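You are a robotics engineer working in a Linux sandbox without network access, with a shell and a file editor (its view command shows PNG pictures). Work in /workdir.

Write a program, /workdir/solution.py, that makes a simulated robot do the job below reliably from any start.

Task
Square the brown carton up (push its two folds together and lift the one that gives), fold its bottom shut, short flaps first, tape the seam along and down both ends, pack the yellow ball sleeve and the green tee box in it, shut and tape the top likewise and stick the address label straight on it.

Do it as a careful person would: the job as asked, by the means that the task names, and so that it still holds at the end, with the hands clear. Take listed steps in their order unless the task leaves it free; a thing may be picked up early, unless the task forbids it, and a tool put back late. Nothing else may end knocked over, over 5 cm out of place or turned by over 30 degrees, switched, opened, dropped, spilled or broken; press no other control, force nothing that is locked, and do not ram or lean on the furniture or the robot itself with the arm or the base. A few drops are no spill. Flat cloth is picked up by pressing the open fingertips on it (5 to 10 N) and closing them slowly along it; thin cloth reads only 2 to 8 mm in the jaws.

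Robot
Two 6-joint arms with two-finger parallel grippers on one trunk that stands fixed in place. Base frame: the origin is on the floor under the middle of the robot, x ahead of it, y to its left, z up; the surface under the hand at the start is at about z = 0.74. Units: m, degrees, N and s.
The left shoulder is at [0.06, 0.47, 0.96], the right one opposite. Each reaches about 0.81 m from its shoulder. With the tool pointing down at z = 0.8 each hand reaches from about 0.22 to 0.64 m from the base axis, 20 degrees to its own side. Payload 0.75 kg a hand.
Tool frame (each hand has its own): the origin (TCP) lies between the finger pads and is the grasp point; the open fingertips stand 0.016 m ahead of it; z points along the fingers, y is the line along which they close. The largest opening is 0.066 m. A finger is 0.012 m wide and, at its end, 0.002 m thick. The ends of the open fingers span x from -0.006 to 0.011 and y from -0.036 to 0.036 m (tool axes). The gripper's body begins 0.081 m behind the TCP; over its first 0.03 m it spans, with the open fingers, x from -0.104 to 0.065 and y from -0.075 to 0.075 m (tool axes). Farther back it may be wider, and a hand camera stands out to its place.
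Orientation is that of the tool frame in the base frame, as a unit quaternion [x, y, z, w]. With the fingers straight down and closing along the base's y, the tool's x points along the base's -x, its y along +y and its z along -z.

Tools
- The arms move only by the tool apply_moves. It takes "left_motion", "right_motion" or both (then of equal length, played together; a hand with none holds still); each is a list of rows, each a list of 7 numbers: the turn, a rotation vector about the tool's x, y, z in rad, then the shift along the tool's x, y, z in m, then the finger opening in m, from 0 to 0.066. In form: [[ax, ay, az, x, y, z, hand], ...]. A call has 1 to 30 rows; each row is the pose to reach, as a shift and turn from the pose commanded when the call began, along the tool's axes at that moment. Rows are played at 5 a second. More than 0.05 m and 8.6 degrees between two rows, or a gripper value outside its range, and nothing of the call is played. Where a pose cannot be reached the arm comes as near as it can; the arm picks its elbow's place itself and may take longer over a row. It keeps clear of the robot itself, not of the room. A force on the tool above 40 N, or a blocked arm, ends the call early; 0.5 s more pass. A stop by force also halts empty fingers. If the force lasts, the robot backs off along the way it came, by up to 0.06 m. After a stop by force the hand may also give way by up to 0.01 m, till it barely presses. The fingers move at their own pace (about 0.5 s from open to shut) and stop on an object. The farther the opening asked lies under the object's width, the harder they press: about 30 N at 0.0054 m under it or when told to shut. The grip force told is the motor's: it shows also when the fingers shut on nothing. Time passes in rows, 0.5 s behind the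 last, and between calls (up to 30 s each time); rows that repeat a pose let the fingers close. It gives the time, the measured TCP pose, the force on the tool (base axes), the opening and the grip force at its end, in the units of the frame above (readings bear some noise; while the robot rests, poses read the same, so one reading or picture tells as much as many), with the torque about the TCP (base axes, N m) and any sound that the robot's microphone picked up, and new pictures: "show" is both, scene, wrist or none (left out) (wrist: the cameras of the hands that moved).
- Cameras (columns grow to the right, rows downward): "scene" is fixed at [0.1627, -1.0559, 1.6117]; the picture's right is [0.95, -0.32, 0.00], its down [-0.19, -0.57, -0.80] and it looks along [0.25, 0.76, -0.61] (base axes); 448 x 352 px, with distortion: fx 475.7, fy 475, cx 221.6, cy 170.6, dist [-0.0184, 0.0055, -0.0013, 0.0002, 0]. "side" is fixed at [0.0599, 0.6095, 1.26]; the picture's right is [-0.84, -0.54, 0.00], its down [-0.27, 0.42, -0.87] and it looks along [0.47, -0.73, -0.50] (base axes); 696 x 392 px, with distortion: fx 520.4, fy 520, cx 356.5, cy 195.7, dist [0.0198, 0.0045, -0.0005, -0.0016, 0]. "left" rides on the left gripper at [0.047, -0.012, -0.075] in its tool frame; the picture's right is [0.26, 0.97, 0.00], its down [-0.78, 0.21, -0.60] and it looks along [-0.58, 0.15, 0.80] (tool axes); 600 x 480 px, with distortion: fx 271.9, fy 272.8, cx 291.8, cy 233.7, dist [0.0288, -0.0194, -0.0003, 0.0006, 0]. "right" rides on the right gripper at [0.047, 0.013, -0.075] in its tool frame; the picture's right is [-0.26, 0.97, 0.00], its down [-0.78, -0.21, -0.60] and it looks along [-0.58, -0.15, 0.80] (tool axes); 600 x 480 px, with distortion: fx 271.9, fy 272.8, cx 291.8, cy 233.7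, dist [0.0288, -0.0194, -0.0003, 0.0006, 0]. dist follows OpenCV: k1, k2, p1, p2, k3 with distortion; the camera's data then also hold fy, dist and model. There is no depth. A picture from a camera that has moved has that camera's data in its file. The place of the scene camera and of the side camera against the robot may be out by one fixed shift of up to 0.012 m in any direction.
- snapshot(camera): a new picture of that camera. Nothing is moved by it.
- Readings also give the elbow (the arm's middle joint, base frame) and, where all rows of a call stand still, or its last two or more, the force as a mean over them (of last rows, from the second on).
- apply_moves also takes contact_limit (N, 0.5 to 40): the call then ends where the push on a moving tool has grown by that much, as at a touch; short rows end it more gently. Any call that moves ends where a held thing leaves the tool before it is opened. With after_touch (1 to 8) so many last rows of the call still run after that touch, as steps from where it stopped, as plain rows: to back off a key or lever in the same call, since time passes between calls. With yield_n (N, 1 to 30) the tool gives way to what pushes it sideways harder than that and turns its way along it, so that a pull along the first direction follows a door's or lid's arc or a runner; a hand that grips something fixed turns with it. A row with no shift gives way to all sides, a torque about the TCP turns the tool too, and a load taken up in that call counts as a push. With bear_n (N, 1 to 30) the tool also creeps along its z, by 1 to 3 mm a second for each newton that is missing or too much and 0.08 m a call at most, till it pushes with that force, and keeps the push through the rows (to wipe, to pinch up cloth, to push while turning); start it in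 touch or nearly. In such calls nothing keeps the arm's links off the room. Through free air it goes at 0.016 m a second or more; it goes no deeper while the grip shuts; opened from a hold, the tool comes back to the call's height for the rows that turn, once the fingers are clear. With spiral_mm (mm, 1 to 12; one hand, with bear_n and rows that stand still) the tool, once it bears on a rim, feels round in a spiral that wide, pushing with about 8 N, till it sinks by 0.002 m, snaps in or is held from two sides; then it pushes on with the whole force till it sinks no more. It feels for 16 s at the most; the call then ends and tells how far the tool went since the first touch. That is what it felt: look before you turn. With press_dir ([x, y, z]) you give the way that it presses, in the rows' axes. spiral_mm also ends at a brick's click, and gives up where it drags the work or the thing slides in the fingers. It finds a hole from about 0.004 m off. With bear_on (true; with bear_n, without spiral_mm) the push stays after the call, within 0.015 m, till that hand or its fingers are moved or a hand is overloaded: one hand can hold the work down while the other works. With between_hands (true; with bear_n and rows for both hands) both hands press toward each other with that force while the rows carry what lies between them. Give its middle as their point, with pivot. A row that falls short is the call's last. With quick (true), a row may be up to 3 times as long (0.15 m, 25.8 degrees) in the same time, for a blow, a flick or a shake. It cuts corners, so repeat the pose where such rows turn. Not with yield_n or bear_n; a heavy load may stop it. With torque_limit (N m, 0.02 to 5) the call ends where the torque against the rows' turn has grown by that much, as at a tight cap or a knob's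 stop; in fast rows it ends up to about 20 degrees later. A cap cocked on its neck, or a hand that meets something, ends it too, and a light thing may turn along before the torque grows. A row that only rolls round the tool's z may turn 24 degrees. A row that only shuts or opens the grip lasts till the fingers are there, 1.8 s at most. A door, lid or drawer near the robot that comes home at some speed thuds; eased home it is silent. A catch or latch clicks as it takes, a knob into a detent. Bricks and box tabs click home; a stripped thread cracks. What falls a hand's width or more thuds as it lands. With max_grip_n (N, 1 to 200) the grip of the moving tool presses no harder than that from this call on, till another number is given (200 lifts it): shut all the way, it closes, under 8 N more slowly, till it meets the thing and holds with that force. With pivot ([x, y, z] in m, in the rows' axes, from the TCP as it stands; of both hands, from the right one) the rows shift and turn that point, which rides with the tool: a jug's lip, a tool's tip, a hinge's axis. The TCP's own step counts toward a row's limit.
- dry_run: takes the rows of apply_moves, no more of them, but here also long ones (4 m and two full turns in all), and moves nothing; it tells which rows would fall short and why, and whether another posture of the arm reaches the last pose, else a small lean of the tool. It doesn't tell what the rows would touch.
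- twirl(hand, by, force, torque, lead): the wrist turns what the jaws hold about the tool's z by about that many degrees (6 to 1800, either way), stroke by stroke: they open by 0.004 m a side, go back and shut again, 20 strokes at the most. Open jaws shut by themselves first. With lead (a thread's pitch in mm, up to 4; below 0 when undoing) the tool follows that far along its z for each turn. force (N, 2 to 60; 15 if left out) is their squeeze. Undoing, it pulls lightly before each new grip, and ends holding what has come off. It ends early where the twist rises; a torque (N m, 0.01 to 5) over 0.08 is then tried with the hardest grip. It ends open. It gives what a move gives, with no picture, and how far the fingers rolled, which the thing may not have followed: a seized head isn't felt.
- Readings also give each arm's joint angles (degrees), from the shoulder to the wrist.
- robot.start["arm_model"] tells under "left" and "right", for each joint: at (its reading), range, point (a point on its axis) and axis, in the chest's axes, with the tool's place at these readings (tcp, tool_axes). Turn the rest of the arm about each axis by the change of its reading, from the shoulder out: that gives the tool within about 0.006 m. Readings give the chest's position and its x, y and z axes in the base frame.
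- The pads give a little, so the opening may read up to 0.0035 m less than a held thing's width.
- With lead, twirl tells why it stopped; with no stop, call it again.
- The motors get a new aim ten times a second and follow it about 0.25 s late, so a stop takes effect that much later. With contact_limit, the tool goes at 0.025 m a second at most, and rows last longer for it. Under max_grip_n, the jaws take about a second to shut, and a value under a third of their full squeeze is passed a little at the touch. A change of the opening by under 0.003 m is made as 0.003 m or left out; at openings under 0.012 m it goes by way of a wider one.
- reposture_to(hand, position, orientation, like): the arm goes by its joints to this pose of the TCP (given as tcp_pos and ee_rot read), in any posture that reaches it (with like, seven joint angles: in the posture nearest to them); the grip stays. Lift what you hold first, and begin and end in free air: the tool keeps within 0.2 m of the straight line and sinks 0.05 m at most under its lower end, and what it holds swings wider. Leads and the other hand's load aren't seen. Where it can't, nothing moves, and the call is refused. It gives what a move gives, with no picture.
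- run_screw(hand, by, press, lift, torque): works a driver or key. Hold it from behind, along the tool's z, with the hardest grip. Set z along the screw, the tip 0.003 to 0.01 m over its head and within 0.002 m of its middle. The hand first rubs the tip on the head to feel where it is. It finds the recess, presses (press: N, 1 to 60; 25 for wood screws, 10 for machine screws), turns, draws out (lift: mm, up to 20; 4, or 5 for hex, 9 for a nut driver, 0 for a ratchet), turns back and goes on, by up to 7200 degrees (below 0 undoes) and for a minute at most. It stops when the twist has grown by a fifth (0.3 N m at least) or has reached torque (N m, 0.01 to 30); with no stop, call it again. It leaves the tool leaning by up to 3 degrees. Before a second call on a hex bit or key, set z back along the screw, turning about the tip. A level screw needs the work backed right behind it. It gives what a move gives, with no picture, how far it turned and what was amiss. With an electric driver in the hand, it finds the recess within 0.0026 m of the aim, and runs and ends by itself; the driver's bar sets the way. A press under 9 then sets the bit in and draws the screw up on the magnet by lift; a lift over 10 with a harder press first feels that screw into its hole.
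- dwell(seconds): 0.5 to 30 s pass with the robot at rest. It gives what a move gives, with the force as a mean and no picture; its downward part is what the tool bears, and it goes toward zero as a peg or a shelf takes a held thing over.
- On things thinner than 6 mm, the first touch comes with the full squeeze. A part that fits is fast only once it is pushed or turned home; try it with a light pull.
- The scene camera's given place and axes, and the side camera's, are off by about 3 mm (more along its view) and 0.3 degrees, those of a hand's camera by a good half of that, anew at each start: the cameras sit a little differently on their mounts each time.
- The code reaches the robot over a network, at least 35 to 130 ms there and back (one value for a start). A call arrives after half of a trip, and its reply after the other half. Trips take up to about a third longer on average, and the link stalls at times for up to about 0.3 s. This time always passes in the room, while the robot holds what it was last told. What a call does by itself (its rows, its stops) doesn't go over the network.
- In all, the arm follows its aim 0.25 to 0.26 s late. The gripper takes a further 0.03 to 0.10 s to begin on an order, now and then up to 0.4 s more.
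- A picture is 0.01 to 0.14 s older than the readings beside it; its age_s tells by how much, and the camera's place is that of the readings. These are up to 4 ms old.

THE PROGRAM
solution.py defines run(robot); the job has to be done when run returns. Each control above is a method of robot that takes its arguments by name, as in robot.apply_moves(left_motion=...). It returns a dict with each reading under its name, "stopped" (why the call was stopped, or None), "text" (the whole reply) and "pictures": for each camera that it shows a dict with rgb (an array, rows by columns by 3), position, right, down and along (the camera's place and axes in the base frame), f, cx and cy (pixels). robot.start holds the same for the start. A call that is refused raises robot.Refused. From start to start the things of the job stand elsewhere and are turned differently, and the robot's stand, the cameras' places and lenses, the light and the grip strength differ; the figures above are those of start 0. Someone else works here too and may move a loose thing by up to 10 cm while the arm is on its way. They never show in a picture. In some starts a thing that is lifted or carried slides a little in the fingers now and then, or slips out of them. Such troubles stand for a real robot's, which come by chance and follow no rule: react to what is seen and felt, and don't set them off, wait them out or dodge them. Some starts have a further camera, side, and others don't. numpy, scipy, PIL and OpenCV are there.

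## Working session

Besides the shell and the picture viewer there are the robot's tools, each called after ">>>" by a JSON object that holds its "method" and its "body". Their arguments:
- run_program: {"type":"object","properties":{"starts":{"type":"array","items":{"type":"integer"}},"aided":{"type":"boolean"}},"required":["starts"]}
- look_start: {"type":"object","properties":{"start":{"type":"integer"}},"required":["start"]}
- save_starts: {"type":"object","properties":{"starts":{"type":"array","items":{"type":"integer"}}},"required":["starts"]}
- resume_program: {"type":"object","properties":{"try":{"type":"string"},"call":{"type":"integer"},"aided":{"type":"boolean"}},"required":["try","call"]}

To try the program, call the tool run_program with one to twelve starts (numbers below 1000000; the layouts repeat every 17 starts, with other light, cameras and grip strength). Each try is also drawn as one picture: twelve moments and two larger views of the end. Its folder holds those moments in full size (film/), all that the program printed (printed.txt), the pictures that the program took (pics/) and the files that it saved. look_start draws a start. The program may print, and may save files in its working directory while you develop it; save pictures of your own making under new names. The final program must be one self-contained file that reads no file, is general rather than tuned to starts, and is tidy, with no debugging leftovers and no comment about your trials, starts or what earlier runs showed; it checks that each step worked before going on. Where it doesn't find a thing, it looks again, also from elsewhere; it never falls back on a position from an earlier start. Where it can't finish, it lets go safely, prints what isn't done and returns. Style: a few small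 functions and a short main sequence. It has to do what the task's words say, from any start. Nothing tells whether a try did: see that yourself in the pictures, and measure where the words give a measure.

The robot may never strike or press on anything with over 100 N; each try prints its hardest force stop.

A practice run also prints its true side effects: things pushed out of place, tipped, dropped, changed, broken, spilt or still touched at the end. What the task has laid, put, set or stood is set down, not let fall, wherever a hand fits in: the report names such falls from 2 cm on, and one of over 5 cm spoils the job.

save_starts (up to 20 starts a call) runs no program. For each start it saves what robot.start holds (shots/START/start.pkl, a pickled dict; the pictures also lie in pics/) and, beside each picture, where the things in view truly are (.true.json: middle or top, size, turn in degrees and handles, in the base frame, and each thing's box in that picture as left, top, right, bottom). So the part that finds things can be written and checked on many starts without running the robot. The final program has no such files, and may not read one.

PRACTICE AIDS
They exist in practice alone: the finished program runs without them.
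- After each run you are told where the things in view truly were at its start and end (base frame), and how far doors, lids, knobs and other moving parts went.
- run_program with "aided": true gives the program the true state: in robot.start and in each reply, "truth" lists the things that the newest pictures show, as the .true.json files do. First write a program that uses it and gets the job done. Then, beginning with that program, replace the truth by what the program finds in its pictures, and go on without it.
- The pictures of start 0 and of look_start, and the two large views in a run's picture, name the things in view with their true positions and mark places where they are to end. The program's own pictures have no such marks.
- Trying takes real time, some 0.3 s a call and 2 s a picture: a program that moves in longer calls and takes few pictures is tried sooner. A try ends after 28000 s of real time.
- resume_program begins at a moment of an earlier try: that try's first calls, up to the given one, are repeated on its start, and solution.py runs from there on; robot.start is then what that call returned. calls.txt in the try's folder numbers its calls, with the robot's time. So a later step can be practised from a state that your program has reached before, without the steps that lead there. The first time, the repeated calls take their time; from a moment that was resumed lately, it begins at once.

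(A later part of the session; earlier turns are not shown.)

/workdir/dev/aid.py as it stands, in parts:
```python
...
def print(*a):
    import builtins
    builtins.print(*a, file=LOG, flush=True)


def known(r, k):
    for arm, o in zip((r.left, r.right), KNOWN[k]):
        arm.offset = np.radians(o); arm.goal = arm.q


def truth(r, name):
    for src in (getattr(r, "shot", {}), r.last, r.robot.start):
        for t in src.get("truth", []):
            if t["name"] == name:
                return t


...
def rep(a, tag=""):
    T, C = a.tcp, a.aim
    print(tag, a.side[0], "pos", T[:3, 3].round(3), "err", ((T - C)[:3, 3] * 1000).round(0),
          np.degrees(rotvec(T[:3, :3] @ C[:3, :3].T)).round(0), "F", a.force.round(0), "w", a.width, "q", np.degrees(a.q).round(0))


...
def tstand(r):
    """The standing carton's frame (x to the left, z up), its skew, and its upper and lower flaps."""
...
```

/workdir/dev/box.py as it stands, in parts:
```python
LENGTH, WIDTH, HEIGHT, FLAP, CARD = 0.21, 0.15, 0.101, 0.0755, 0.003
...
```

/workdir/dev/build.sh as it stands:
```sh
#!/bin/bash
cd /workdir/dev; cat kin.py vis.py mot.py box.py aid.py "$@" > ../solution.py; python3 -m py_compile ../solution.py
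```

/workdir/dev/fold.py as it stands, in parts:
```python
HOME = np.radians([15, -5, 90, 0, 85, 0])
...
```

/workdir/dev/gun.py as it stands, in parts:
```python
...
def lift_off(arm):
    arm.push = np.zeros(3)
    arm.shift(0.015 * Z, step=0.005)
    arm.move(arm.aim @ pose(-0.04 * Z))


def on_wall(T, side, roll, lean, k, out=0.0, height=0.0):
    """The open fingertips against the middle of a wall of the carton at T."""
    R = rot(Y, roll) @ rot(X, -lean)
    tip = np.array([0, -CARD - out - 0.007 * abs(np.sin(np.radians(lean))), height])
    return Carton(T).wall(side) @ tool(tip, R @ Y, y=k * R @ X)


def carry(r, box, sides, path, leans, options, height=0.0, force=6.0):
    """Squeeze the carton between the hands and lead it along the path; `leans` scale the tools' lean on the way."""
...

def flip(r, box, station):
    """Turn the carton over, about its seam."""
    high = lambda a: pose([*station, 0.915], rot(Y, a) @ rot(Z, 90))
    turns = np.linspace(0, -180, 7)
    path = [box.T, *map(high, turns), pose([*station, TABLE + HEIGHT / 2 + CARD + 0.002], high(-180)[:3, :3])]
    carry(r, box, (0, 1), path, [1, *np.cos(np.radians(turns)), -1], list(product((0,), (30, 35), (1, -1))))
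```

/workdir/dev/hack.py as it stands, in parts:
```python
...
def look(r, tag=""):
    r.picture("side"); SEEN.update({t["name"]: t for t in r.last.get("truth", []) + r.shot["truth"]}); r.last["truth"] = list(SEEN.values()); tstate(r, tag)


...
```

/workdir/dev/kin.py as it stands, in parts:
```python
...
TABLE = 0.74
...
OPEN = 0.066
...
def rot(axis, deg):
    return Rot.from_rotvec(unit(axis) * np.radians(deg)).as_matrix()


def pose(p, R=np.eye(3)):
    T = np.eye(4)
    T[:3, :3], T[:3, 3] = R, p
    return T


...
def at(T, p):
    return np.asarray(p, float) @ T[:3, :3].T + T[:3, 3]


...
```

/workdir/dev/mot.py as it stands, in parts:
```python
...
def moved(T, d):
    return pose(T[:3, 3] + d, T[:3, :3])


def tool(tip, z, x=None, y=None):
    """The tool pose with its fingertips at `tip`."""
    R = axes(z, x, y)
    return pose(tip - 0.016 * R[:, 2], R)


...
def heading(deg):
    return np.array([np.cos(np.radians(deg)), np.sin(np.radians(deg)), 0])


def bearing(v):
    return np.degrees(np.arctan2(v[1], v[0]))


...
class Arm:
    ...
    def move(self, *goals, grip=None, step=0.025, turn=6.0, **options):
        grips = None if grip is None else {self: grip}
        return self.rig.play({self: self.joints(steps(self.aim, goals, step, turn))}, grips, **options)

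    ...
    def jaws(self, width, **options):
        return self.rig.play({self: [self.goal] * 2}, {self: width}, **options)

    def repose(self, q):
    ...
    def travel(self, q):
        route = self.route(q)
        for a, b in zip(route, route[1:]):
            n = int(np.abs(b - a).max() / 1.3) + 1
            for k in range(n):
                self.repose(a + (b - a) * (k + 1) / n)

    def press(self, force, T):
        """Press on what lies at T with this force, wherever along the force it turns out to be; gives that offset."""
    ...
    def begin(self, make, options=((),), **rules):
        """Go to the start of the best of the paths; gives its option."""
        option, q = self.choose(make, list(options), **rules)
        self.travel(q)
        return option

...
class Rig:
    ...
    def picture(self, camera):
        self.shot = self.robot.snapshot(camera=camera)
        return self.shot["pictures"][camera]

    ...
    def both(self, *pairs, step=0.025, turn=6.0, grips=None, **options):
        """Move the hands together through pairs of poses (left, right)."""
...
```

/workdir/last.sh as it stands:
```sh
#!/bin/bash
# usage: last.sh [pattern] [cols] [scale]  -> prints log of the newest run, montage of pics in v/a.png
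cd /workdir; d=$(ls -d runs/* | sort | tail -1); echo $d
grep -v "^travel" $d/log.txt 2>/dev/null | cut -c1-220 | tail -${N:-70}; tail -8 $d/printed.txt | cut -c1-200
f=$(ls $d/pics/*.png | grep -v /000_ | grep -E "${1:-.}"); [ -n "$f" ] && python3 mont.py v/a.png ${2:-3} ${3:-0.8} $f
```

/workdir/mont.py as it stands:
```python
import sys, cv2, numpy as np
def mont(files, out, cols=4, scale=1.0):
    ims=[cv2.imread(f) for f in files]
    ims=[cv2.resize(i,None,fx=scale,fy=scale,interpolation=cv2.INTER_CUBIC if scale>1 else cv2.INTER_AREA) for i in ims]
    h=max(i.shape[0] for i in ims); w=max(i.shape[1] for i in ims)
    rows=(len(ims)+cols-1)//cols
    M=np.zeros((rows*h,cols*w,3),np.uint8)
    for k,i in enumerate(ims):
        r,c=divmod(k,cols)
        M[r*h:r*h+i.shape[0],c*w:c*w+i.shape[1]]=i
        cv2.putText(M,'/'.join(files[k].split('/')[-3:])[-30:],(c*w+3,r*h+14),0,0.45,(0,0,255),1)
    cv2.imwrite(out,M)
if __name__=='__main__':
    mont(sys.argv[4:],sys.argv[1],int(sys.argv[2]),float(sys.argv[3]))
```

>>> {"method": "resume_program", "body": {"try": "runs/054_start13", "call": 447, "aided": true}}

```text
start 13: the program ran to its end; ended at 667 s after 39 calls; force stops 0; side effects: mail carton right is still touched; mail carton left is still touched; picture: runs/055_start13/film.png
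truly, at the start (base frame, m): brown carton middle [0.48, -0.225, 0.742], turned -90.0 degrees; yellow ball sleeve middle [0.494, 0.112, 0.763], turned -171.0 degrees; brown carton inside top [0.435, -0.225, 0.818], turned -90.0 degrees; green tee box middle [0.455, -0.009, 0.755], turned 73.0 degrees; address label middle [0.601, 0.03, 0.815], turned -90.0 degrees; brown carton back bottom flap middle [0.391, -0.375, 0.751], turned to 0.0 degrees (shut 90.0, open 0.0); brown carton front bottom flap middle [0.391, -0.225, 0.742], turned to 0.0 degrees (shut 90.0, open 0.0); brown carton left bottom flap middle [0.395, -0.195, 0.748], turned to 0.0 degrees (shut 90.0, open 0.0); brown carton right bottom flap middle [0.395, -0.405, 0.744], turned to -0.0 degrees (shut 90.0, open 0.0); brown carton back wall middle [0.48, -0.375, 0.751], turned to 178.0 degrees (shut 90.0, open 0.0); brown carton left wall middle [0.48, -0.195, 0.748], turned to 2.0 degrees (shut 90.0, open 0.0); brown carton right wall middle [0.48, -0.405, 0.744], turned to 2.0 degrees (shut 90.0, open 0.0); brown carton back top flap middle [0.569, -0.375, 0.751], turned to 0.0 degrees (shut 90.0, open 0.0); brown carton left top flap middle [0.565, -0.195, 0.748], turned to 0.0 degrees (shut 90.0, open 0.0); brown carton front top flap middle [0.569, -0.225, 0.742], turned to 0.0 degrees (shut 90.0, open 0.0); brown carton right top flap middle [0.565, -0.405, 0.744], turned to -0.0 degrees (shut 90.0, open 0.0)
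truly, at the end (base frame, m): brown carton middle [0.478, -0.031, 0.866], turned 93.0 degrees; yellow ball sleeve middle [0.479, 0.276, 0.763], turned -172.0 degrees; brown carton inside top [0.402, -0.035, 0.911], turned 93.0 degrees; green tee box middle [0.35, 0.292, 0.755], turned 73.0 degrees; address label middle [0.601, 0.03, 0.815], turned -90.0 degrees; brown carton right wall middle [0.396, 0.072, 0.866], turned to 90.2 degrees (shut 90.0, open 0.0); brown carton left wall middle [0.406, -0.142, 0.866], turned to 90.2 degrees (shut 90.0, open 0.0); brown carton right bottom flap middle [0.399, 0.034, 0.913], turned to 90.0 degrees (shut 90.0, open 0.0); brown carton left bottom flap middle [0.405, -0.104, 0.913], turned to 90.0 degrees (shut 90.0, open 0.0); brown carton left top flap middle [0.406, -0.141, 0.782], turned to 1.2 degrees (shut 90.0, open 0.0); brown carton right top flap middle [0.397, 0.072, 0.782], turned to 0.0 degrees (shut 90.0, open 0.0); brown carton back bottom flap middle [0.363, -0.037, 0.917], turned to 90.3 degrees (shut 90.0, open 0.0); brown carton front bottom flap middle [0.44, -0.033, 0.917], turned to 90.2 degrees (shut 90.0, open 0.0); brown carton back wall middle [0.325, -0.039, 0.866], turned to 89.9 degrees (shut 90.0, open 0.0); brown carton back top flap middle [0.325, -0.039, 0.778], turned to 0.3 degrees (shut 90.0, open 0.0); label feeder middle [0.636, 0.03, 0.777], turned -90.0 degrees
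truly, parts that move: brown carton back bottom flap turns from 90 (shut) to 0 (open) degrees: 0 at the start, 0 to 90.3 on the way, 90.3 at the end; brown carton front bottom flap turns from 90 (shut) to 0 (open) degrees: 0 at the start, 0 to 90.3 on the way, 90.2 at the end; brown carton left bottom flap turns from 90 (shut) to 0 (open) degrees: 0 at the start, 0 to 90 on the way, 90 at the end; brown carton right bottom flap turns from 90 (shut) to 0 (open) degrees: -0 at the start, -0 to 90 on the way, 90 at the end; brown carton back wall turns from 90 (shut) to 0 (open) degrees: 178 at the start, 89.8 to 178 on the way, 89.9 at the end; brown carton left wall turns from 90 (shut) to 0 (open) degrees: 2 at the start, 2 to 90.2 on the way, 90.2 at the end; brown carton right wall turns from 90 (shut) to 0 (open) degrees: 2 at the start, 2 to 90.2 on the way, 90.2 at the end; brown carton back top flap turns from 90 (shut) to 0 (open) degrees: 0 at the start, 0 to 0.3 on the way, 0.3 at the end
```

```bash
cd /workdir && ./last.sh zzz
```

```text
runs/055_start13
 t=632 walls 90.2 90.2 | bot LRFB   90   90   90   90 | top    1    0    0    0 [0.478, -0.034, 0.866] 92.0 90
choose left [-1] cost 0.07 room 65 [ 27.  25. 116. -89. -49.  47.]
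choose right [1] cost 0.07 room 65 [ 15.  25. 116.  79.  59.  45.]
6 0 [0.478, -0.031, 0.866]
 l pos [0.395 0.086 0.875] err [-2. -2.  1.] [0. 0. 0.] F [-4.  7.  1.] w 0.0659 q [ 33.  27. 111. -87. -45.  50.]
 r pos [ 0.406 -0.161  0.875] err [-1.  2.  1.] [0. 0. 0.] F [-2. -5.  1.] w 0.0661 q [ 21.  26. 114.  82.  56.  48.]
6 0 [0.478, -0.031, 0.866]
 l pos [0.395 0.086 0.874] err [-2. -2.  0.] [0. 0. 0.] F [-3.  8.  1.] w 0.0659 q [ 33.  27. 111. -87. -45.  50.]
 r pos [ 0.406 -0.161  0.875] err [-1.  2.  1.] [0. 0. 0.] F [-2. -7.  2.] w 0.0661 q [ 21.  26. 114.  82.  56.  48.]
6 0.008 [0.478, -0.031, 0.866]
 l pos [0.395 0.085 0.881] err [-2. -2. -1.] [ 0.  0. -0.] F [ 0.  5. -3.] w 0.0659 q [ 33.  27. 111. -89. -45.  52.]
 r pos [ 0.405 -0.161  0.881] err [-1.  2. -1.] [0. 0. 0.] F [-0. -5. -3.] w 0.0661 q [ 21.  25. 114.  82.  56.  49.]
6 0.016 [0.478, -0.031, 0.866]
 l pos [0.395 0.086 0.89 ] err [-2. -2.  0.] [ 0.  0. -0.] F [ 1.  5. -3.] w 0.0659 q [ 33.  25. 111. -90. -45.  54.]
 r pos [ 0.406 -0.161  0.89 ] err [-1.  2. -0.] [0. 0. 0.] F [ 1. -4. -4.] w 0.0661 q [ 21.  24. 114.  81.  56.  50.]
6 0.024 [0.478, -0.031, 0.866]
 l pos [0.395 0.085 0.898] err [-2. -2. -0.] [ 0.  0. -0.] F [ 0.  5. -3.] w 0.0659 q [ 33.  24. 110. -91. -45.  56.]
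 r pos [ 0.405 -0.161  0.898] err [-2.  2. -0.] [0. 0. 0.] F [ 0. -4. -3.] w 0.0661 q [ 21.  23. 113.  80.  57.  52.]
6 0.003 [0.478, -0.031, 0.866]
 l pos [0.396 0.086 0.878] err [-0. -2.  1.] [ 0. -0. -0.] F [1. 3. 2.] w 0.0659 q [ 33.  27. 111. -88. -45.  51.]
 r pos [ 0.405 -0.16   0.878] err [-2.  2.  1.] [ 0. -0.  0.] F [ 1. -4.  1.] w 0.0661 q [ 21.  25. 114.  83.  56.  47.]
12 0 [0.478, -0.031, 0.866]
 l pos [0.395 0.086 0.875] err [-1. -2.  1.] [-0. -0. -0.] F [ 0. 10.  1.] w 0.0659 q [ 33.  27. 111. -87. -45.  50.]
 r pos [ 0.405 -0.161  0.875] err [-2.  2.  1.] [-0. -0.  0.] F [ 2. -8.  2.] w 0.0661 q [ 21.  26. 114.  83.  56.  47.]
12 0 [0.478, -0.031, 0.866]
 l pos [0.395 0.086 0.874] err [-2. -2.  0.] [-0. -0. -0.] F [-1. 10.  2.] w 0.0659 q [ 33.  28. 111. -87. -45.  50.]
 r pos [ 0.405 -0.161  0.875] err [-2.  2.  1.] [-0. -0.  0.] F [  1. -10.   1.] w 0.0661 q [ 21.  26. 114.  83.  56.  47.]
12 0.008 [0.478, -0.031, 0.866]
 l pos [0.393 0.086 0.881] err [-4. -2. -1.] [ 0.  1. -0.] F [ 2.  7. -4.] w 0.0659 q [ 33.  26. 111. -89. -45.  52.]
 r pos [ 0.402 -0.16   0.879] err [-4.  2. -3.] [-0.  1.  0.] F [ 2. -8. -3.] w 0.0661 q [ 21.  25. 114.  82.  56.  49.]
12 0.016 [0.478, -0.031, 0.866]
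 l pos [0.393 0.086 0.887] err [-4. -2. -3.] [ 0.  0. -0.] F [-1.  8. -4.] w 0.0659 q [ 33.  25. 111. -89. -45.  54.]
 r pos [ 0.402 -0.161  0.888] err [-4.  2. -2.] [-0.  1.  0.] F [  0. -10.  -3.] w 0.0661 q [ 21.  24. 114.  81.  56.  51.]
12 0.024 [0.478, -0.031, 0.866]
 l pos [0.394 0.086 0.895] err [-2. -2. -3.] [ 0.  0. -0.] F [-0. 11. -2.] w 0.0659 q [ 33.  25. 111. -91. -45.  55.]
 r pos [ 0.405 -0.16   0.897] err [-2.  2. -1.] [-0.  1.  0.] F [ -0. -10.  -3.] w 0.0661 q [ 21.  23. 113.  79.  57.  53.]
12 0.003 [0.478, -0.031, 0.866]
 l pos [0.396 0.086 0.878] err [-1. -2.  1.] [-0. -0.  0.] F [2. 9. 2.] w 0.0659 q [ 33.  27. 111. -87. -45.  50.]
 r pos [ 0.406 -0.161  0.879] err [-1.  2.  2.] [ 0. -0.  0.] F [  2. -10.   1.] w 0.0661 q [ 21.  25. 114.  82.  56.  48.]
```

```bash
cd /workdir/dev; cat > e3.py <<'E'


def run(robot):
    r = Rig(robot); known(r, 13)
    le, ri = r.arms
    ri.repose(ri.goal); le.repose(le.goal)
    box = tstand(r)
    def now():
        r.picture("scene"); return (np.array(truth(r, "brown carton")["centre"]) * 1000).round()
    for tag, roll, lean, width, height in (("perp", 0, 0, OPEN, 0.0), ("lean10", 0, 10, OPEN, 0.0), ("lean30", 0, 30, OPEN, 0.0), ("shut", 0, 30, 0.0, -0.01)):
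        hs = [lambda T, out=0.0, side=side, k=k: on_wall(T, side, roll, lean, k, out, height) for side, k in ((0, -1), (1, 1))]
        le.push = ri.push = np.zeros(3)
        r.both([h(box.T, 0.015) for h in hs], grips={le: width, ri: width})
        r.both([h(box.T, 0.004) for h in hs], step=0.01)
        le.push, ri.push = -12 * box.T[:3, 0], 12 * box.T[:3, 0]
        r.both(*[[h(box.T) for h in hs]] * 3); c = now()
        print(tag, c, le.force.round(), ri.force.round(), ((le.tcp - le.aim)[:3, 3] * 1000).round())
        for d, step in ((0.02 * X, 0.002), (0 * X, 0.02), (0.02 * Z, 0.02), (0.002 * Z, 0.02)):
            r.both([h(moved(box.T, d)) for h in hs], step=step)
            print("  ", d * 1000, step, now() - c, le.force.round(), ri.force.round())
        box = tstand(r)
E
./build.sh hack.py fold.py gun.py e3.py; grep " 64[0-9]\.[0-9] s\| 63[0-9]\.[0-9] s" ../runs/055_start13/calls.txt | tr '\n' ';'
```

```text
447 630.5 s apply_moves;448 631.2 s reposture_to;449 632.0 s reposture_to;450 632.0 s snapshot;451 634.2 s reposture_to;452 635.9 s reposture_to;453 637.6 s reposture_to;454 639.4 s reposture_to;455 640.5 s reposture_to;456 641.5 s apply_moves;457 643.6 s reposture_to;458 645.6 s reposture_to;459 647.5 s reposture_to;460 649.5 s reposture_to;
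```

>>> {"method": "resume_program", "body": {"try": "runs/055_start13", "call": 461, "aided": true}}

```text
start 13: the program ran to its end; ended at 689 s after 55 calls; force stops 0; side effects: mail carton right is still touched; mail carton left is still touched; picture: runs/056_start13/film.png
truly, at the start (base frame, m): brown carton middle [0.48, -0.225, 0.742], turned -90.0 degrees; yellow ball sleeve middle [0.494, 0.112, 0.763], turned -171.0 degrees; brown carton inside top [0.435, -0.225, 0.818], turned -90.0 degrees; green tee box middle [0.455, -0.009, 0.755], turned 73.0 degrees; address label middle [0.601, 0.03, 0.815], turned -90.0 degrees; brown carton back bottom flap middle [0.391, -0.375, 0.751], turned to 0.0 degrees (shut 90.0, open 0.0); brown carton front bottom flap middle [0.391, -0.225, 0.742], turned to 0.0 degrees (shut 90.0, open 0.0); brown carton left bottom flap middle [0.395, -0.195, 0.748], turned to 0.0 degrees (shut 90.0, open 0.0); brown carton right bottom flap middle [0.395, -0.405, 0.744], turned to -0.0 degrees (shut 90.0, open 0.0); brown carton back wall middle [0.48, -0.375, 0.751], turned to 178.0 degrees (shut 90.0, open 0.0); brown carton left wall middle [0.48, -0.195, 0.748], turned to 2.0 degrees (shut 90.0, open 0.0); brown carton right wall middle [0.48, -0.405, 0.744], turned to 2.0 degrees (shut 90.0, open 0.0); brown carton back top flap middle [0.569, -0.375, 0.751], turned to 0.0 degrees (shut 90.0, open 0.0); brown carton left top flap middle [0.565, -0.195, 0.748], turned to 0.0 degrees (shut 90.0, open 0.0); brown carton front top flap middle [0.569, -0.225, 0.742], turned to 0.0 degrees (shut 90.0, open 0.0); brown carton right top flap middle [0.565, -0.405, 0.744], turned to -0.0 degrees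 (shut 90.0, open 0.0)
truly, at the end (base frame, m): brown carton middle [0.471, -0.023, 0.866], turned 94.0 degrees; yellow ball sleeve middle [0.479, 0.276, 0.763], turned -172.0 degrees; brown carton inside top [0.394, -0.029, 0.911], turned 94.0 degrees; green tee box middle [0.35, 0.292, 0.755], turned 73.0 degrees; address label middle [0.601, 0.03, 0.815], turned -90.0 degrees; brown carton right wall middle [0.386, 0.077, 0.866], turned to 90.2 degrees (shut 90.0, open 0.0); brown carton left wall middle [0.402, -0.136, 0.866], turned to 90.2 degrees (shut 90.0, open 0.0); brown carton right bottom flap middle [0.389, 0.039, 0.913], turned to 89.9 degrees (shut 90.0, open 0.0); brown carton left bottom flap middle [0.399, -0.098, 0.913], turned to 89.9 degrees (shut 90.0, open 0.0); brown carton left top flap middle [0.402, -0.135, 0.782], turned to 1.1 degrees (shut 90.0, open 0.0); brown carton right top flap middle [0.386, 0.077, 0.782], turned to 0.0 degrees (shut 90.0, open 0.0); brown carton back bottom flap middle [0.355, -0.032, 0.917], turned to 90.2 degrees (shut 90.0, open 0.0); brown carton front bottom flap middle [0.433, -0.026, 0.917], turned to 90.2 degrees (shut 90.0, open 0.0); brown carton back wall middle [0.317, -0.035, 0.866], turned to 89.9 degrees (shut 90.0, open 0.0); brown carton back top flap middle [0.318, -0.035, 0.778], turned to 1.2 degrees (shut 90.0, open 0.0); label feeder middle [0.636, 0.03, 0.777], turned -90.0 degrees
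truly, parts that move: brown carton back bottom flap turns from 90 (shut) to 0 (open) degrees: 0 at the start, 0 to 90.3 on the way, 90.2 at the end; brown carton front bottom flap turns from 90 (shut) to 0 (open) degrees: 0 at the start, 0 to 90.2 on the way, 90.2 at the end; brown carton left bottom flap turns from 90 (shut) to 0 (open) degrees: 0 at the start, 0 to 90 on the way, 89.9 at the end; brown carton right bottom flap turns from 90 (shut) to 0 (open) degrees: -0 at the start, -0 to 90 on the way, 89.9 at the end; brown carton back wall turns from 90 (shut) to 0 (open) degrees: 178 at the start, 89.8 to 178 on the way, 89.9 at the end; brown carton left wall turns from 90 (shut) to 0 (open) degrees: 2 at the start, 2 to 90.2 on the way, 90.2 at the end; brown carton right wall turns from 90 (shut) to 0 (open) degrees: 2 at the start, 2 to 90.2 on the way, 90.2 at the end; brown carton back top flap turns from 90 (shut) to 0 (open) degrees: 0 at the start, -1.5 to 2.7 on the way, 1.2 at the end
```

```bash
cd /workdir && ./last.sh zzz
```

```text
runs/056_start13
 t=652 walls 90.2 90.2 | bot LRFB   90   90   90   90 | top    1    0    0    0 [0.478, -0.034, 0.866] 92.0 90
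perp [478. -33. 866.] [-4. 15.  5.] [ -1. -13.   1.] [-2. -1.  0.]
   [20.  0.  0.] 0.002 [19.  0.  0.] [-5. 14.  3.] [ -3. -13.   2.]
   [0. 0. 0.] 0.02 [2. 0. 1.] [ 2.  8. -4.] [ 4. -9. -4.]
   [ 0.  0. 20.] 0.02 [ 1.  0. 19.] [ 3.  8. -5.] [ 4. -9. -4.]
   [0. 0. 2.] 0.02 [0. 0. 3.] [-3. 13.  2.] [ -0. -13.   2.]
 t=662 walls 90.2 90.2 | bot LRFB   90   90   90   90 | top    1    0    0    1 [0.478, -0.033, 0.869] 92.0 91
lean10 [476. -32. 866.] [-3. 12.  4.] [ -1. -13.   4.] [-2. -2.  1.]
   [20.  0.  0.] 0.002 [19.  0.  0.] [-6. 14.  3.] [ -4. -13.   5.]
   [0. 0. 0.] 0.02 [1. 0. 2.] [ 4.  7. -4.] [ 5. -9. -1.]
   [ 0.  0. 20.] 0.02 [-1.  0. 18.] [ 3.  8. -5.] [ 4. -8. -4.]
   [0. 0. 2.] 0.02 [-1.  1.  2.] [-4. 13.  2.] [ -4. -11.   2.]
 t=670 walls 90.2 90.2 | bot LRFB   90   90   90   90 | top    1    0    0    1 [0.475, -0.031, 0.868] 92.0 90
lean30 [470. -28. 866.] [-4. 12.  2.] [ -3. -11.   1.] [-1. -2.  0.]
   [20.  0.  0.] 0.002 [0. 0. 0.] [-5. 14.  1.] [ -4. -12.   1.]
   [0. 0. 0.] 0.02 [ 0. -1.  0.] [ 4.  5. -3.] [ 4. -7. -2.]
   [ 0.  0. 20.] 0.02 [0. 0. 1.] [-1. 11. -4.] [  1. -10.  -4.]
   [0. 0. 2.] 0.02 [0. 0. 0.] [0. 8. 1.] [ 2. -9.  2.]
 t=680 walls 90.2 90.2 | bot LRFB   90   90   90   90 | top    1    0    0    1 [0.47, -0.028, 0.866] 93.0 90
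shut [470. -24. 866.] [-2. 14.  1.] [ -2. -13.   0.] [-0. -2.  1.]
   [20.  0.  0.] 0.002 [0. 0. 0.] [-5. 13.  2.] [ -3. -12.   1.]
   [0. 0. 0.] 0.02 [1. 0. 0.] [ 4.  6. -2.] [ 5. -9. -4.]
   [ 0.  0. 20.] 0.02 [1. 1. 0.] [ 1.  8. -2.] [ 2. -8. -3.]
   [0. 0. 2.] 0.02 [1. 1. 0.] [-1.  9.  2.] [  2. -10.   2.]
 t=689 walls 90.2 90.2 | bot LRFB   90   90   90   90 | top    1    0    0    1 [0.471, -0.023, 0.866] 94.0 90
```

```bash
cd /workdir/dev
python3 - <<'E'
s=open('e3.py').read()
s=s.replace('''(("perp", 0, 0, OPEN, 0.0), ("lean10", 0, 10, OPEN, 0.0), ("lean30", 0, 30, OPEN, 0.0), ("shut", 0, 30, 0.0, -0.01))''','''(("15", 0, 15, OPEN, 0.0), ("20", 0, 20, OPEN, 0.0), ("25", 0, 25, OPEN, 0.0), ("45", 0, 45, OPEN, 0.0), ("side30", 90, 30, 0.0, 0.0), ("side50", 90, 50, 0.0, 0.0), ("side50 open", 90, 50, 0.02, 0.0))''')
s=s.replace('''        hs = [lambda T, out=0.0, side=side, k=k: on_wall(T, side, roll, lean, k, out, height) for side, k in ((0, -1), (1, 1))]''','''        hs = [lambda T, out=0.0, side=side, k=k: on_wall(T, side, 0, lean, k, out - (0.003 if roll else 0) + (width / 2 * np.sin(np.radians(lean)) if roll else 0), height) @ pose(0 * Z, rot(Z, roll * k)) for side, k in ((0, -1), (1, 1))]''')
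s=s.replace('''((0.02 * X, 0.002), (0 * X, 0.02), (0.02 * Z, 0.02), (0.002 * Z, 0.02))''','''((0.015 * (X + Z), 0.01), (0.002 * Z, 0.01))''')
open('e3.py','w').write(s)
E
./build.sh hack.py fold.py gun.py e3.py
```

```text
(no output)
```

>>> {"method": "resume_program", "body": {"try": "runs/055_start13", "call": 461, "aided": true}}

```text
start 13: the program ran to its end; ended at 696 s after 68 calls; force stops 0; side effects: mail carton right is still touched; mail carton left is still touched; picture: runs/057_start13/film.png
truly, at the start (base frame, m): brown carton middle [0.48, -0.225, 0.742], turned -90.0 degrees; yellow ball sleeve middle [0.494, 0.112, 0.763], turned -171.0 degrees; brown carton inside top [0.435, -0.225, 0.818], turned -90.0 degrees; green tee box middle [0.455, -0.009, 0.755], turned 73.0 degrees; address label middle [0.601, 0.03, 0.815], turned -90.0 degrees; brown carton back bottom flap middle [0.391, -0.375, 0.751], turned to 0.0 degrees (shut 90.0, open 0.0); brown carton front bottom flap middle [0.391, -0.225, 0.742], turned to 0.0 degrees (shut 90.0, open 0.0); brown carton left bottom flap middle [0.395, -0.195, 0.748], turned to 0.0 degrees (shut 90.0, open 0.0); brown carton right bottom flap middle [0.395, -0.405, 0.744], turned to -0.0 degrees (shut 90.0, open 0.0); brown carton back wall middle [0.48, -0.375, 0.751], turned to 178.0 degrees (shut 90.0, open 0.0); brown carton left wall middle [0.48, -0.195, 0.748], turned to 2.0 degrees (shut 90.0, open 0.0); brown carton right wall middle [0.48, -0.405, 0.744], turned to 2.0 degrees (shut 90.0, open 0.0); brown carton back top flap middle [0.569, -0.375, 0.751], turned to 0.0 degrees (shut 90.0, open 0.0); brown carton left top flap middle [0.565, -0.195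, 0.748], turned to 0.0 degrees (shut 90.0, open 0.0); brown carton front top flap middle [0.569, -0.225, 0.742], turned to 0.0 degrees (shut 90.0, open 0.0); brown carton right top flap middle [0.565, -0.405, 0.744], turned to -0.0 degrees (shut 90.0, open 0.0)
truly, at the end (base frame, m): brown carton middle [0.464, -0.023, 0.87], turned 95.0 degrees; yellow ball sleeve middle [0.479, 0.276, 0.763], turned -172.0 degrees; brown carton inside top [0.388, -0.032, 0.915], turned 95.0 degrees; green tee box middle [0.35, 0.292, 0.755], turned 73.0 degrees; address label middle [0.601, 0.03, 0.815], turned -90.0 degrees; brown carton left wall middle [0.397, -0.137, 0.866], turned to 90.2 degrees (shut 90.0, open 0.0); brown carton right wall middle [0.377, 0.075, 0.875], turned to 90.2 degrees (shut 90.0, open 0.0); brown carton left bottom flap middle [0.394, -0.101, 0.914], turned to 89.9 degrees (shut 90.0, open 0.0); brown carton right bottom flap middle [0.381, 0.036, 0.92], turned to 89.9 degrees (shut 90.0, open 0.0); brown carton left top flap middle [0.397, -0.133, 0.781], turned to 1.1 degrees (shut 90.0, open 0.0); brown carton right top flap middle [0.377, 0.079, 0.79], turned to 0.0 degrees (shut 90.0, open 0.0); brown carton back bottom flap middle [0.349, -0.037, 0.921], turned to 90.2 degrees (shut 90.0, open 0.0); brown carton back wall middle [0.311, -0.039, 0.87], turned to 89.8 degrees (shut 90.0, open 0.0); brown carton front bottom flap middle [0.426, -0.029, 0.921], turned to 90.2 degrees (shut 90.0, open 0.0); brown carton back top flap middle [0.31, -0.035, 0.782], turned to -0.0 degrees (shut 90.0, open 0.0); brown carton front top flap middle [0.463, -0.02, 0.782], turned to 0.7 degrees (shut 90.0, open 0.0)
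truly, parts that move: brown carton back bottom flap turns from 90 (shut) to 0 (open) degrees: 0 at the start, 0 to 90.3 on the way, 90.2 at the end; brown carton front bottom flap turns from 90 (shut) to 0 (open) degrees: 0 at the start, 0 to 90.2 on the way, 90.2 at the end; brown carton left bottom flap turns from 90 (shut) to 0 (open) degrees: 0 at the start, 0 to 90 on the way, 89.9 at the end; brown carton right bottom flap turns from 90 (shut) to 0 (open) degrees: -0 at the start, -0 to 90 on the way, 89.9 at the end; brown carton back wall turns from 90 (shut) to 0 (open) degrees: 178 at the start, 89.8 to 178 on the way, 89.8 at the end; brown carton left wall turns from 90 (shut) to 0 (open) degrees: 2 at the start, 2 to 90.2 on the way, 90.2 at the end; brown carton right wall turns from 90 (shut) to 0 (open) degrees: 2 at the start, 2 to 90.2 on the way, 90.2 at the end; brown carton back top flap turns from 90 (shut) to 0 (open) degrees: 0 at the start, -0.7 to 0.3 on the way, -0 at the end
```

```bash
cd /workdir && ./last.sh zzz | grep -v "^ t="
```

```text
runs/057_start13
15 [478. -32. 866.] [-6. 14.  5.] [ -2. -12.   2.] [-2. -2.  1.]
   [15.  0. 15.] 0.01 [14.  0. 11.] [-1. 11. -5.] [  0. -10.  -4.]
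   [0. 0. 2.] 0.01 [ 0. -1.  3.] [-0.  9.  2.] [  1. -10.   1.]
20 [476. -31. 866.] [-4. 13.  2.] [ -2. -11.   1.] [-1. -2.  0.]
   [15.  0. 15.] 0.01 [0. 0. 0.] [-1. 11. -3.] [  0. -10.  -4.]
   [0. 0. 2.] 0.01 [0. 0. 0.] [1. 8. 2.] [ 2. -9.  1.]
25 [476. -28. 866.] [-4. 12.  1.] [ -2. -11.   2.] [-1. -2. -0.]
   [15.  0. 15.] 0.01 [0. 0. 0.] [-1. 11. -3.] [ -2. -10.  -3.]
   [0. 0. 2.] 0.01 [0. 0. 0.] [0. 9. 2.] [ 3. -8.  0.]
45 [476. -24. 866.] [-3. 12.  1.] [ -2. -11.  -0.] [-2. -2.  1.]
   [15.  0. 15.] 0.01 [0. 0. 0.] [-6. 14.  1.] [ -4. -12.  -0.]
   [0. 0. 2.] 0.01 [0. 0. 0.] [ 5.  6. -2.] [ 5. -6. -2.]
side30 [477. -20. 866.] [-4. 12.  1.] [ -3. -11.   3.] [-2. -2.  0.]
   [15.  0. 15.] 0.01 [ 0. -1.  0.] [-1. 11. -4.] [  0. -11.  -3.]
   [0. 0. 2.] 0.01 [ 1. -2.  0.] [ 1.  8. -1.] [ 5. -8. -2.]
side50 [478. -19. 866.] [-5. 12.  1.] [ -0. -11.   2.] [-21.  -4.   1.]
SHORT left 1459, 0.8796]
right_ee_rot: [0.944, 0.043, -0.011, -0.327]
right_wrist_force: [-1.7, -10.5, 0.1]
right_ft_torque: [-0.09, -0.09, -0.15]
right_width: 0.0
right_grip_force: 15.4
right_joint angles: [29.3, 22.4, 0.0, 104.1, 49.7, 47.5, 171.1]
right_elbow: [0.2081, -0.3869, 1.2149]
left joints allow a turn about the tool's z of: [350.0, 0.0]
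right joints allow a turn about the tool's z of: [0.0, -340.0]
chest position: [0.0, -0.0, 0.96]
chest axes: [[1.0, 0.0, 0.0], [0.0, 1.0, 0.0], [0.0, 0.0, 1.0]]
STOP out of reach
   [15.  0. 15.] 0.01 [0. 2. 3.] [-3. 10. -1.] [ -2. -11.   1.]
   [0. 0. 2.] 0.01 [-5. -2.  1.] [-2.  8. -2.] [ 8. -6.  0.]
side50 open [467. -19. 869.] [-6. 11.  0.] [ -2. -12.  -0.] [-26.  -7.  -1.]
SHORT left .1561, 0.8693]
right_ee_rot: [0.943, 0.056, -0.016, -0.327]
right_wrist_force: [-2.1, -10.8, -0.4]
right_ft_torque: [-0.14, -0.18, -0.02]
right_width: 0.0182
right_grip_force: 0.0
right_joint angles: [28.6, 21.9, 0.0, 107.3, 51.2, 47.2, 166.8]
right_elbow: [0.207, -0.39, 1.216]
left joints allow a turn about the tool's z of: [350.0, 0.0]
right joints allow a turn about the tool's z of: [0.0, -340.0]
chest position: [0.0, -0.0, 0.96]
chest axes: [[1.0, 0.0, 0.0], [0.0, 1.0, 0.0], [0.0, 0.0, 1.0]]
STOP out of reach
   [15.  0. 15.] 0.01 [-1.  1.  1.] [-2. 10. -1.] [ -1. -10.  -0.]
   [0. 0. 2.] 0.01 [-3. -4.  1.] [-2.  9. -2.] [ 7. -9.  3.]
```

```bash
cd /workdir/dev
python3 - <<'E'
s=open('gun.py').read()
a=s.index('def flip(r, box, station):'); 
s=s[:a]+'''def flip(r, box, station):
    """Turn the carton over, about its seam."""
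    high = lambda a: pose([*station, 0.925], rot(Y, a) @ rot(Z, 90))
    turns = np.linspace(0, 180, 7)
    path = [box.T, *map(high, turns), pose([*station, TABLE + HEIGHT / 2 + CARD + 0.003], high(180)[:3, :3])]
    carry(r, box, (0, 1), path, [1, *np.cos(np.radians(turns)), -1], list(product((0,), (11,), (1, -1))), height=-0.008, force=10)
'''
open('gun.py','w').write(s)
E
cat > e3.py <<'E'


def run(robot):
    r = Rig(robot); known(r, 13)
    le, ri = r.arms
    ri.repose(ri.goal); le.repose(le.goal)
    box = tstand(r)
    le.travel(HOME)
    top = at(box.T, [0, 0, HEIGHT / 2 + CARD])
    hand = lambda a, d=0 * Z: tool(top + d, -Z, x=heading(a))
    a0, way = ri.begin(lambda a0, way: [hand(a0, 0.05 * Z), hand(a0), hand(a0 + way * 90), hand(a0 + way * 180)], product((0, 90, 180, 270), (1, -1)))
    ri.jaws(OPEN); ri.move(hand(a0, 0.006 * Z)); off = ri.press(-8 * Z, hand(a0)); print(off)
    for a in (20, 45, 90):
        ri.move(hand(a0 + way * a, off), turn=4); look(r, way * a); rep(ri)
    for a, d in ((45, 0.06 * Y), (0, 0 * Y)):
        ri.move(hand(a0 + way * a, off + d), turn=4); look(r, way * a); rep(ri)
    lift_off(ri); ri.travel(HOME)
    box = tstand(r)
    if abs(bearing(box.T[:3, 0]) - 90) < 25:
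        flip(r, box, (0.42, -0.03))
    r.picture("scene")
E
./build.sh hack.py fold.py gun.py e3.py
```

```text
(no output)
```

>>> {"method": "resume_program", "body": {"try": "runs/054_start13", "call": 447, "aided": true}}

```text
start 13: the program crashed; ended at 650 s after 17 calls; force stops 0; side effects: mail carton front bottom is still touched; picture: runs/058_start13/film.png
truly, at the start (base frame, m): brown carton middle [0.48, -0.225, 0.742], turned -90.0 degrees; yellow ball sleeve middle [0.494, 0.112, 0.763], turned -171.0 degrees; brown carton inside top [0.435, -0.225, 0.818], turned -90.0 degrees; green tee box middle [0.455, -0.009, 0.755], turned 73.0 degrees; address label middle [0.601, 0.03, 0.815], turned -90.0 degrees; brown carton back bottom flap middle [0.391, -0.375, 0.751], turned to 0.0 degrees (shut 90.0, open 0.0); brown carton front bottom flap middle [0.391, -0.225, 0.742], turned to 0.0 degrees (shut 90.0, open 0.0); brown carton left bottom flap middle [0.395, -0.195, 0.748], turned to 0.0 degrees (shut 90.0, open 0.0); brown carton right bottom flap middle [0.395, -0.405, 0.744], turned to -0.0 degrees (shut 90.0, open 0.0); brown carton back wall middle [0.48, -0.375, 0.751], turned to 178.0 degrees (shut 90.0, open 0.0); brown carton left wall middle [0.48, -0.195, 0.748], turned to 2.0 degrees (shut 90.0, open 0.0); brown carton right wall middle [0.48, -0.405, 0.744], turned to 2.0 degrees (shut 90.0, open 0.0); brown carton back top flap middle [0.569, -0.375, 0.751], turned to 0.0 degrees (shut 90.0, open 0.0); brown carton left top flap middle [0.565, -0.195, 0.748], turned to 0.0 degrees (shut 90.0, open 0.0); brown carton front top flap middle [0.569, -0.225, 0.742], turned to 0.0 degrees (shut 90.0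, open 0.0); brown carton right top flap middle [0.565, -0.405, 0.744], turned to -0.0 degrees (shut 90.0, open 0.0)
truly, at the end (base frame, m): brown carton middle [0.48, -0.03, 0.866], turned 93.0 degrees; yellow ball sleeve middle [0.479, 0.276, 0.763], turned -172.0 degrees; brown carton inside top [0.404, -0.034, 0.911], turned 93.0 degrees; green tee box middle [0.35, 0.292, 0.755], turned 73.0 degrees; address label middle [0.601, 0.03, 0.815], turned -90.0 degrees; brown carton back bottom flap middle [0.365, -0.037, 0.917], turned to 90.3 degrees (shut 90.0, open 0.0); brown carton front bottom flap middle [0.442, -0.032, 0.917], turned to 90.2 degrees (shut 90.0, open 0.0); brown carton left bottom flap middle [0.407, -0.103, 0.913], turned to 90.0 degrees (shut 90.0, open 0.0); brown carton right bottom flap middle [0.401, 0.034, 0.913], turned to 90.0 degrees (shut 90.0, open 0.0); brown carton back wall middle [0.327, -0.039, 0.866], turned to 89.8 degrees (shut 90.0, open 0.0); brown carton left wall middle [0.409, -0.141, 0.866], turned to 90.2 degrees (shut 90.0, open 0.0); brown carton right wall middle [0.398, 0.072, 0.866], turned to 90.2 degrees (shut 90.0, open 0.0); brown carton back top flap middle [0.327, -0.039, 0.778], turned to 0.3 degrees (shut 90.0, open 0.0); brown carton front top flap middle [0.48, -0.031, 0.778], turned to 0.9 degrees (shut 90.0, open 0.0); brown carton left top flap middle [0.409, -0.141, 0.782], turned to 1.2 degrees (shut 90.0, open 0.0); brown carton right top flap middle [0.399, 0.072, 0.782], turned to 0.0 degrees (shut 90.0, open 0.0)
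truly, parts that move: brown carton back bottom flap turns from 90 (shut) to 0 (open) degrees: 0 at the start, 0 to 90.3 on the way, 90.3 at the end; brown carton front bottom flap turns from 90 (shut) to 0 (open) degrees: 0 at the start, 0 to 90.2 on the way, 90.2 at the end; brown carton left bottom flap turns from 90 (shut) to 0 (open) degrees: 0 at the start, 0 to 90 on the way, 90 at the end; brown carton right bottom flap turns from 90 (shut) to 0 (open) degrees: -0 at the start, -0 to 90 on the way, 90 at the end; brown carton back wall turns from 90 (shut) to 0 (open) degrees: 178 at the start, 89.8 to 178 on the way, 89.8 at the end; brown carton left wall turns from 90 (shut) to 0 (open) degrees: 2 at the start, 2 to 90.2 on the way, 90.2 at the end; brown carton right wall turns from 90 (shut) to 0 (open) degrees: 2 at the start, 2 to 90.2 on the way, 90.2 at the end; brown carton back top flap turns from 90 (shut) to 0 (open) degrees: 0 at the start, 0 to 0.3 on the way, 0.3 at the end
Traceback (most recent call last):
  File "solution.py", line 1194, in run
    ri.move(hand(a0 + way * a, off + d), turn=4); look(r, way * a); rep(ri)
    ~~~~~~~^^^^^^^^^^^^^^^^^^^^^^^^^^^^^^^^^^^^^
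  File "solution.py", line 421, in move
    return self.rig.play({self: self.joints(steps(self.aim, goals, step, turn))}, grips, **options)
                                ~~~~~~~~~~~^^^^^^^^^^^^^^^^^^^^^^^^^^^^^^^^^^^^
  File "solution.py", line 405, in joints
    raise Failed(f"the {self.side} hand cannot reach {T[:3, 3].round(3)}")
<run_path>.Failed: the right hand cannot reach [0.402 0.003 0.934]
```

```bash
cd /workdir && ./last.sh zzz | sed 's/| bot.*| top *[-0-9]* *[-0-9]* *[-0-9]* *[-0-9]*//'
```

```text
runs/058_start13
 t=632 walls 90.2 90.2  [0.478, -0.034, 0.866] 92.0 90
choose right [180   1] cost 0.08 room 65 [ 52.  46.  32.   0. 102.  52.]
[ 0.          0.         -0.00161674]
20 t=645 walls 90.2 90.2  [0.479, -0.034, 0.866] 92.0 90
 r pos [ 0.398 -0.037  0.934] err [-3.  1.  1.] [0. 0. 0.] F [-3. -2. -1.] w 0.0661 q [52. 44. 47.  0. 90. 32.]
45 t=647 walls 90.2 90.2  [0.479, -0.034, 0.866] 92.0 90
 r pos [ 0.399 -0.036  0.935] err [-3.  1.  1.] [0. 0. 0.] F [-1.  0. -1.] w 0.0661 q [52. 44. 47.  0. 90.  7.]
90 t=650 walls 90.2 90.2  [0.48, -0.03, 0.866] 93.0 90
 r pos [ 0.399 -0.037  0.934] err [-2.  0.  1.] [ 0.  0. -0.] F [ 1.  0. -0.] w 0.0661 q [ 52.  44.  47.   0.  90. -38.]
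    ri.move(hand(a0 + way * a, off + d), turn=4); look(r, way * a); rep(ri)
    ~~~~~~~^^^^^^^^^^^^^^^^^^^^^^^^^^^^^^^^^^^^^
  File "solution.py", line 421, in move
    return self.rig.play({self: self.joints(steps(self.aim, goals, step, turn))}, grips, **options)
                                ~~~~~~~~~~~^^^^^^^^^^^^^^^^^^^^^^^^^^^^^^^^^^^^
  File "solution.py", line 405, in joints
    raise Failed(f"the {self.side} hand cannot reach {T[:3, 3].round(3)}")
<run_path>.Failed: the right hand cannot reach [0.402 0.003 0.934]
```

```bash
cd /workdir/dev; cat > e3.py <<'E'


def run(robot):
    r = Rig(robot); known(r, 13)
    le, ri = r.arms
    ri.repose(ri.goal); le.repose(le.goal)
    box = tstand(r)
    flip(r, box, (0.42, -0.03))
    r.picture("scene")
E
./build.sh hack.py fold.py gun.py e3.py; python3 mock.py ../runs/058_start13; grep choose /tmp/mock/log.txt
```

```text
MOCK ok 31 calls 56 s
choose left [ 0 11  1] cost 8.75 room -12 [  24.   36.  117.  -71.  -69. -155.]
choose right [ 0 11  1] cost 0.42 room 18 [  11.   36.  116.  -87.  -76. -152.]
```

>>> {"method": "resume_program", "body": {"try": "runs/054_start13", "call": 447, "aided": true}}

```text
start 13: the program ran to its end; ended at 683 s after 44 calls; force stops 0; side effects: none; picture: runs/059_start13/film.png
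truly, at the start (base frame, m): brown carton middle [0.48, -0.225, 0.742], turned -90.0 degrees; yellow ball sleeve middle [0.494, 0.112, 0.763], turned -171.0 degrees; brown carton inside top [0.435, -0.225, 0.818], turned -90.0 degrees; green tee box middle [0.455, -0.009, 0.755], turned 73.0 degrees; address label middle [0.601, 0.03, 0.815], turned -90.0 degrees; brown carton back bottom flap middle [0.391, -0.375, 0.751], turned to 0.0 degrees (shut 90.0, open 0.0); brown carton front bottom flap middle [0.391, -0.225, 0.742], turned to 0.0 degrees (shut 90.0, open 0.0); brown carton left bottom flap middle [0.395, -0.195, 0.748], turned to 0.0 degrees (shut 90.0, open 0.0); brown carton right bottom flap middle [0.395, -0.405, 0.744], turned to -0.0 degrees (shut 90.0, open 0.0); brown carton back wall middle [0.48, -0.375, 0.751], turned to 178.0 degrees (shut 90.0, open 0.0); brown carton left wall middle [0.48, -0.195, 0.748], turned to 2.0 degrees (shut 90.0, open 0.0); brown carton right wall middle [0.48, -0.405, 0.744], turned to 2.0 degrees (shut 90.0, open 0.0); brown carton back top flap middle [0.569, -0.375, 0.751], turned to 0.0 degrees (shut 90.0, open 0.0); brown carton left top flap middle [0.565, -0.195, 0.748], turned to 0.0 degrees (shut 90.0, open 0.0); brown carton front top flap middle [0.569, -0.225, 0.742], turned to 0.0 degrees (shut 90.0, open 0.0); brown carton right top flap middle [0.565, -0.405, 0.744], turned to -0.0 degrees (shut 90.0, open 0.0)
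truly, at the end (base frame, m): brown carton middle [0.33, -0.031, 0.792], turned 92.0 degrees; yellow ball sleeve middle [0.479, 0.276, 0.763], turned -172.0 degrees; green tee box middle [0.35, 0.292, 0.755], turned 73.0 degrees; address label middle [0.601, 0.03, 0.815], turned -90.0 degrees; brown carton left top flap middle [0.411, -0.135, 0.877], turned to 1.1 degrees (shut 90.0, open 0.0); brown carton right top flap middle [0.404, 0.078, 0.877], turned to 0.0 degrees (shut 90.0, open 0.0); brown carton left wall middle [0.411, -0.136, 0.792], turned to 90.2 degrees (shut 90.0, open 0.0); brown carton front top flap middle [0.331, -0.031, 0.881], turned to 0.7 degrees (shut 90.0, open 0.0); brown carton back top flap middle [0.484, -0.027, 0.881], turned to -0.4 degrees (shut 90.0, open 0.0); brown carton right wall middle [0.404, 0.078, 0.792], turned to 90.2 degrees (shut 90.0, open 0.0); red tape gun middle [0.524, -0.629, 0.769], turned 10.0 degrees
truly, parts that move: brown carton back bottom flap turns from 90 (shut) to 0 (open) degrees: 0 at the start, 0 to 90.3 on the way, 90.3 at the end; brown carton front bottom flap turns from 90 (shut) to 0 (open) degrees: 0 at the start, 0 to 90.2 on the way, 90.2 at the end; brown carton left bottom flap turns from 90 (shut) to 0 (open) degrees: 0 at the start, 0 to 90 on the way, 90 at the end; brown carton right bottom flap turns from 90 (shut) to 0 (open) degrees: -0 at the start, -0 to 90 on the way, 90 at the end; brown carton back wall turns from 90 (shut) to 0 (open) degrees: 178 at the start, 89.8 to 178 on the way, 89.8 at the end; brown carton left wall turns from 90 (shut) to 0 (open) degrees: 2 at the start, 2 to 90.2 on the way, 90.2 at the end; brown carton right wall turns from 90 (shut) to 0 (open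) degrees: 2 at the start, 2 to 90.2 on the way, 90.2 at the end; brown carton back top flap turns from 90 (shut) to 0 (open) degrees: 0 at the start, -0.4 to 0.3 on the way, -0.4 at the end
```

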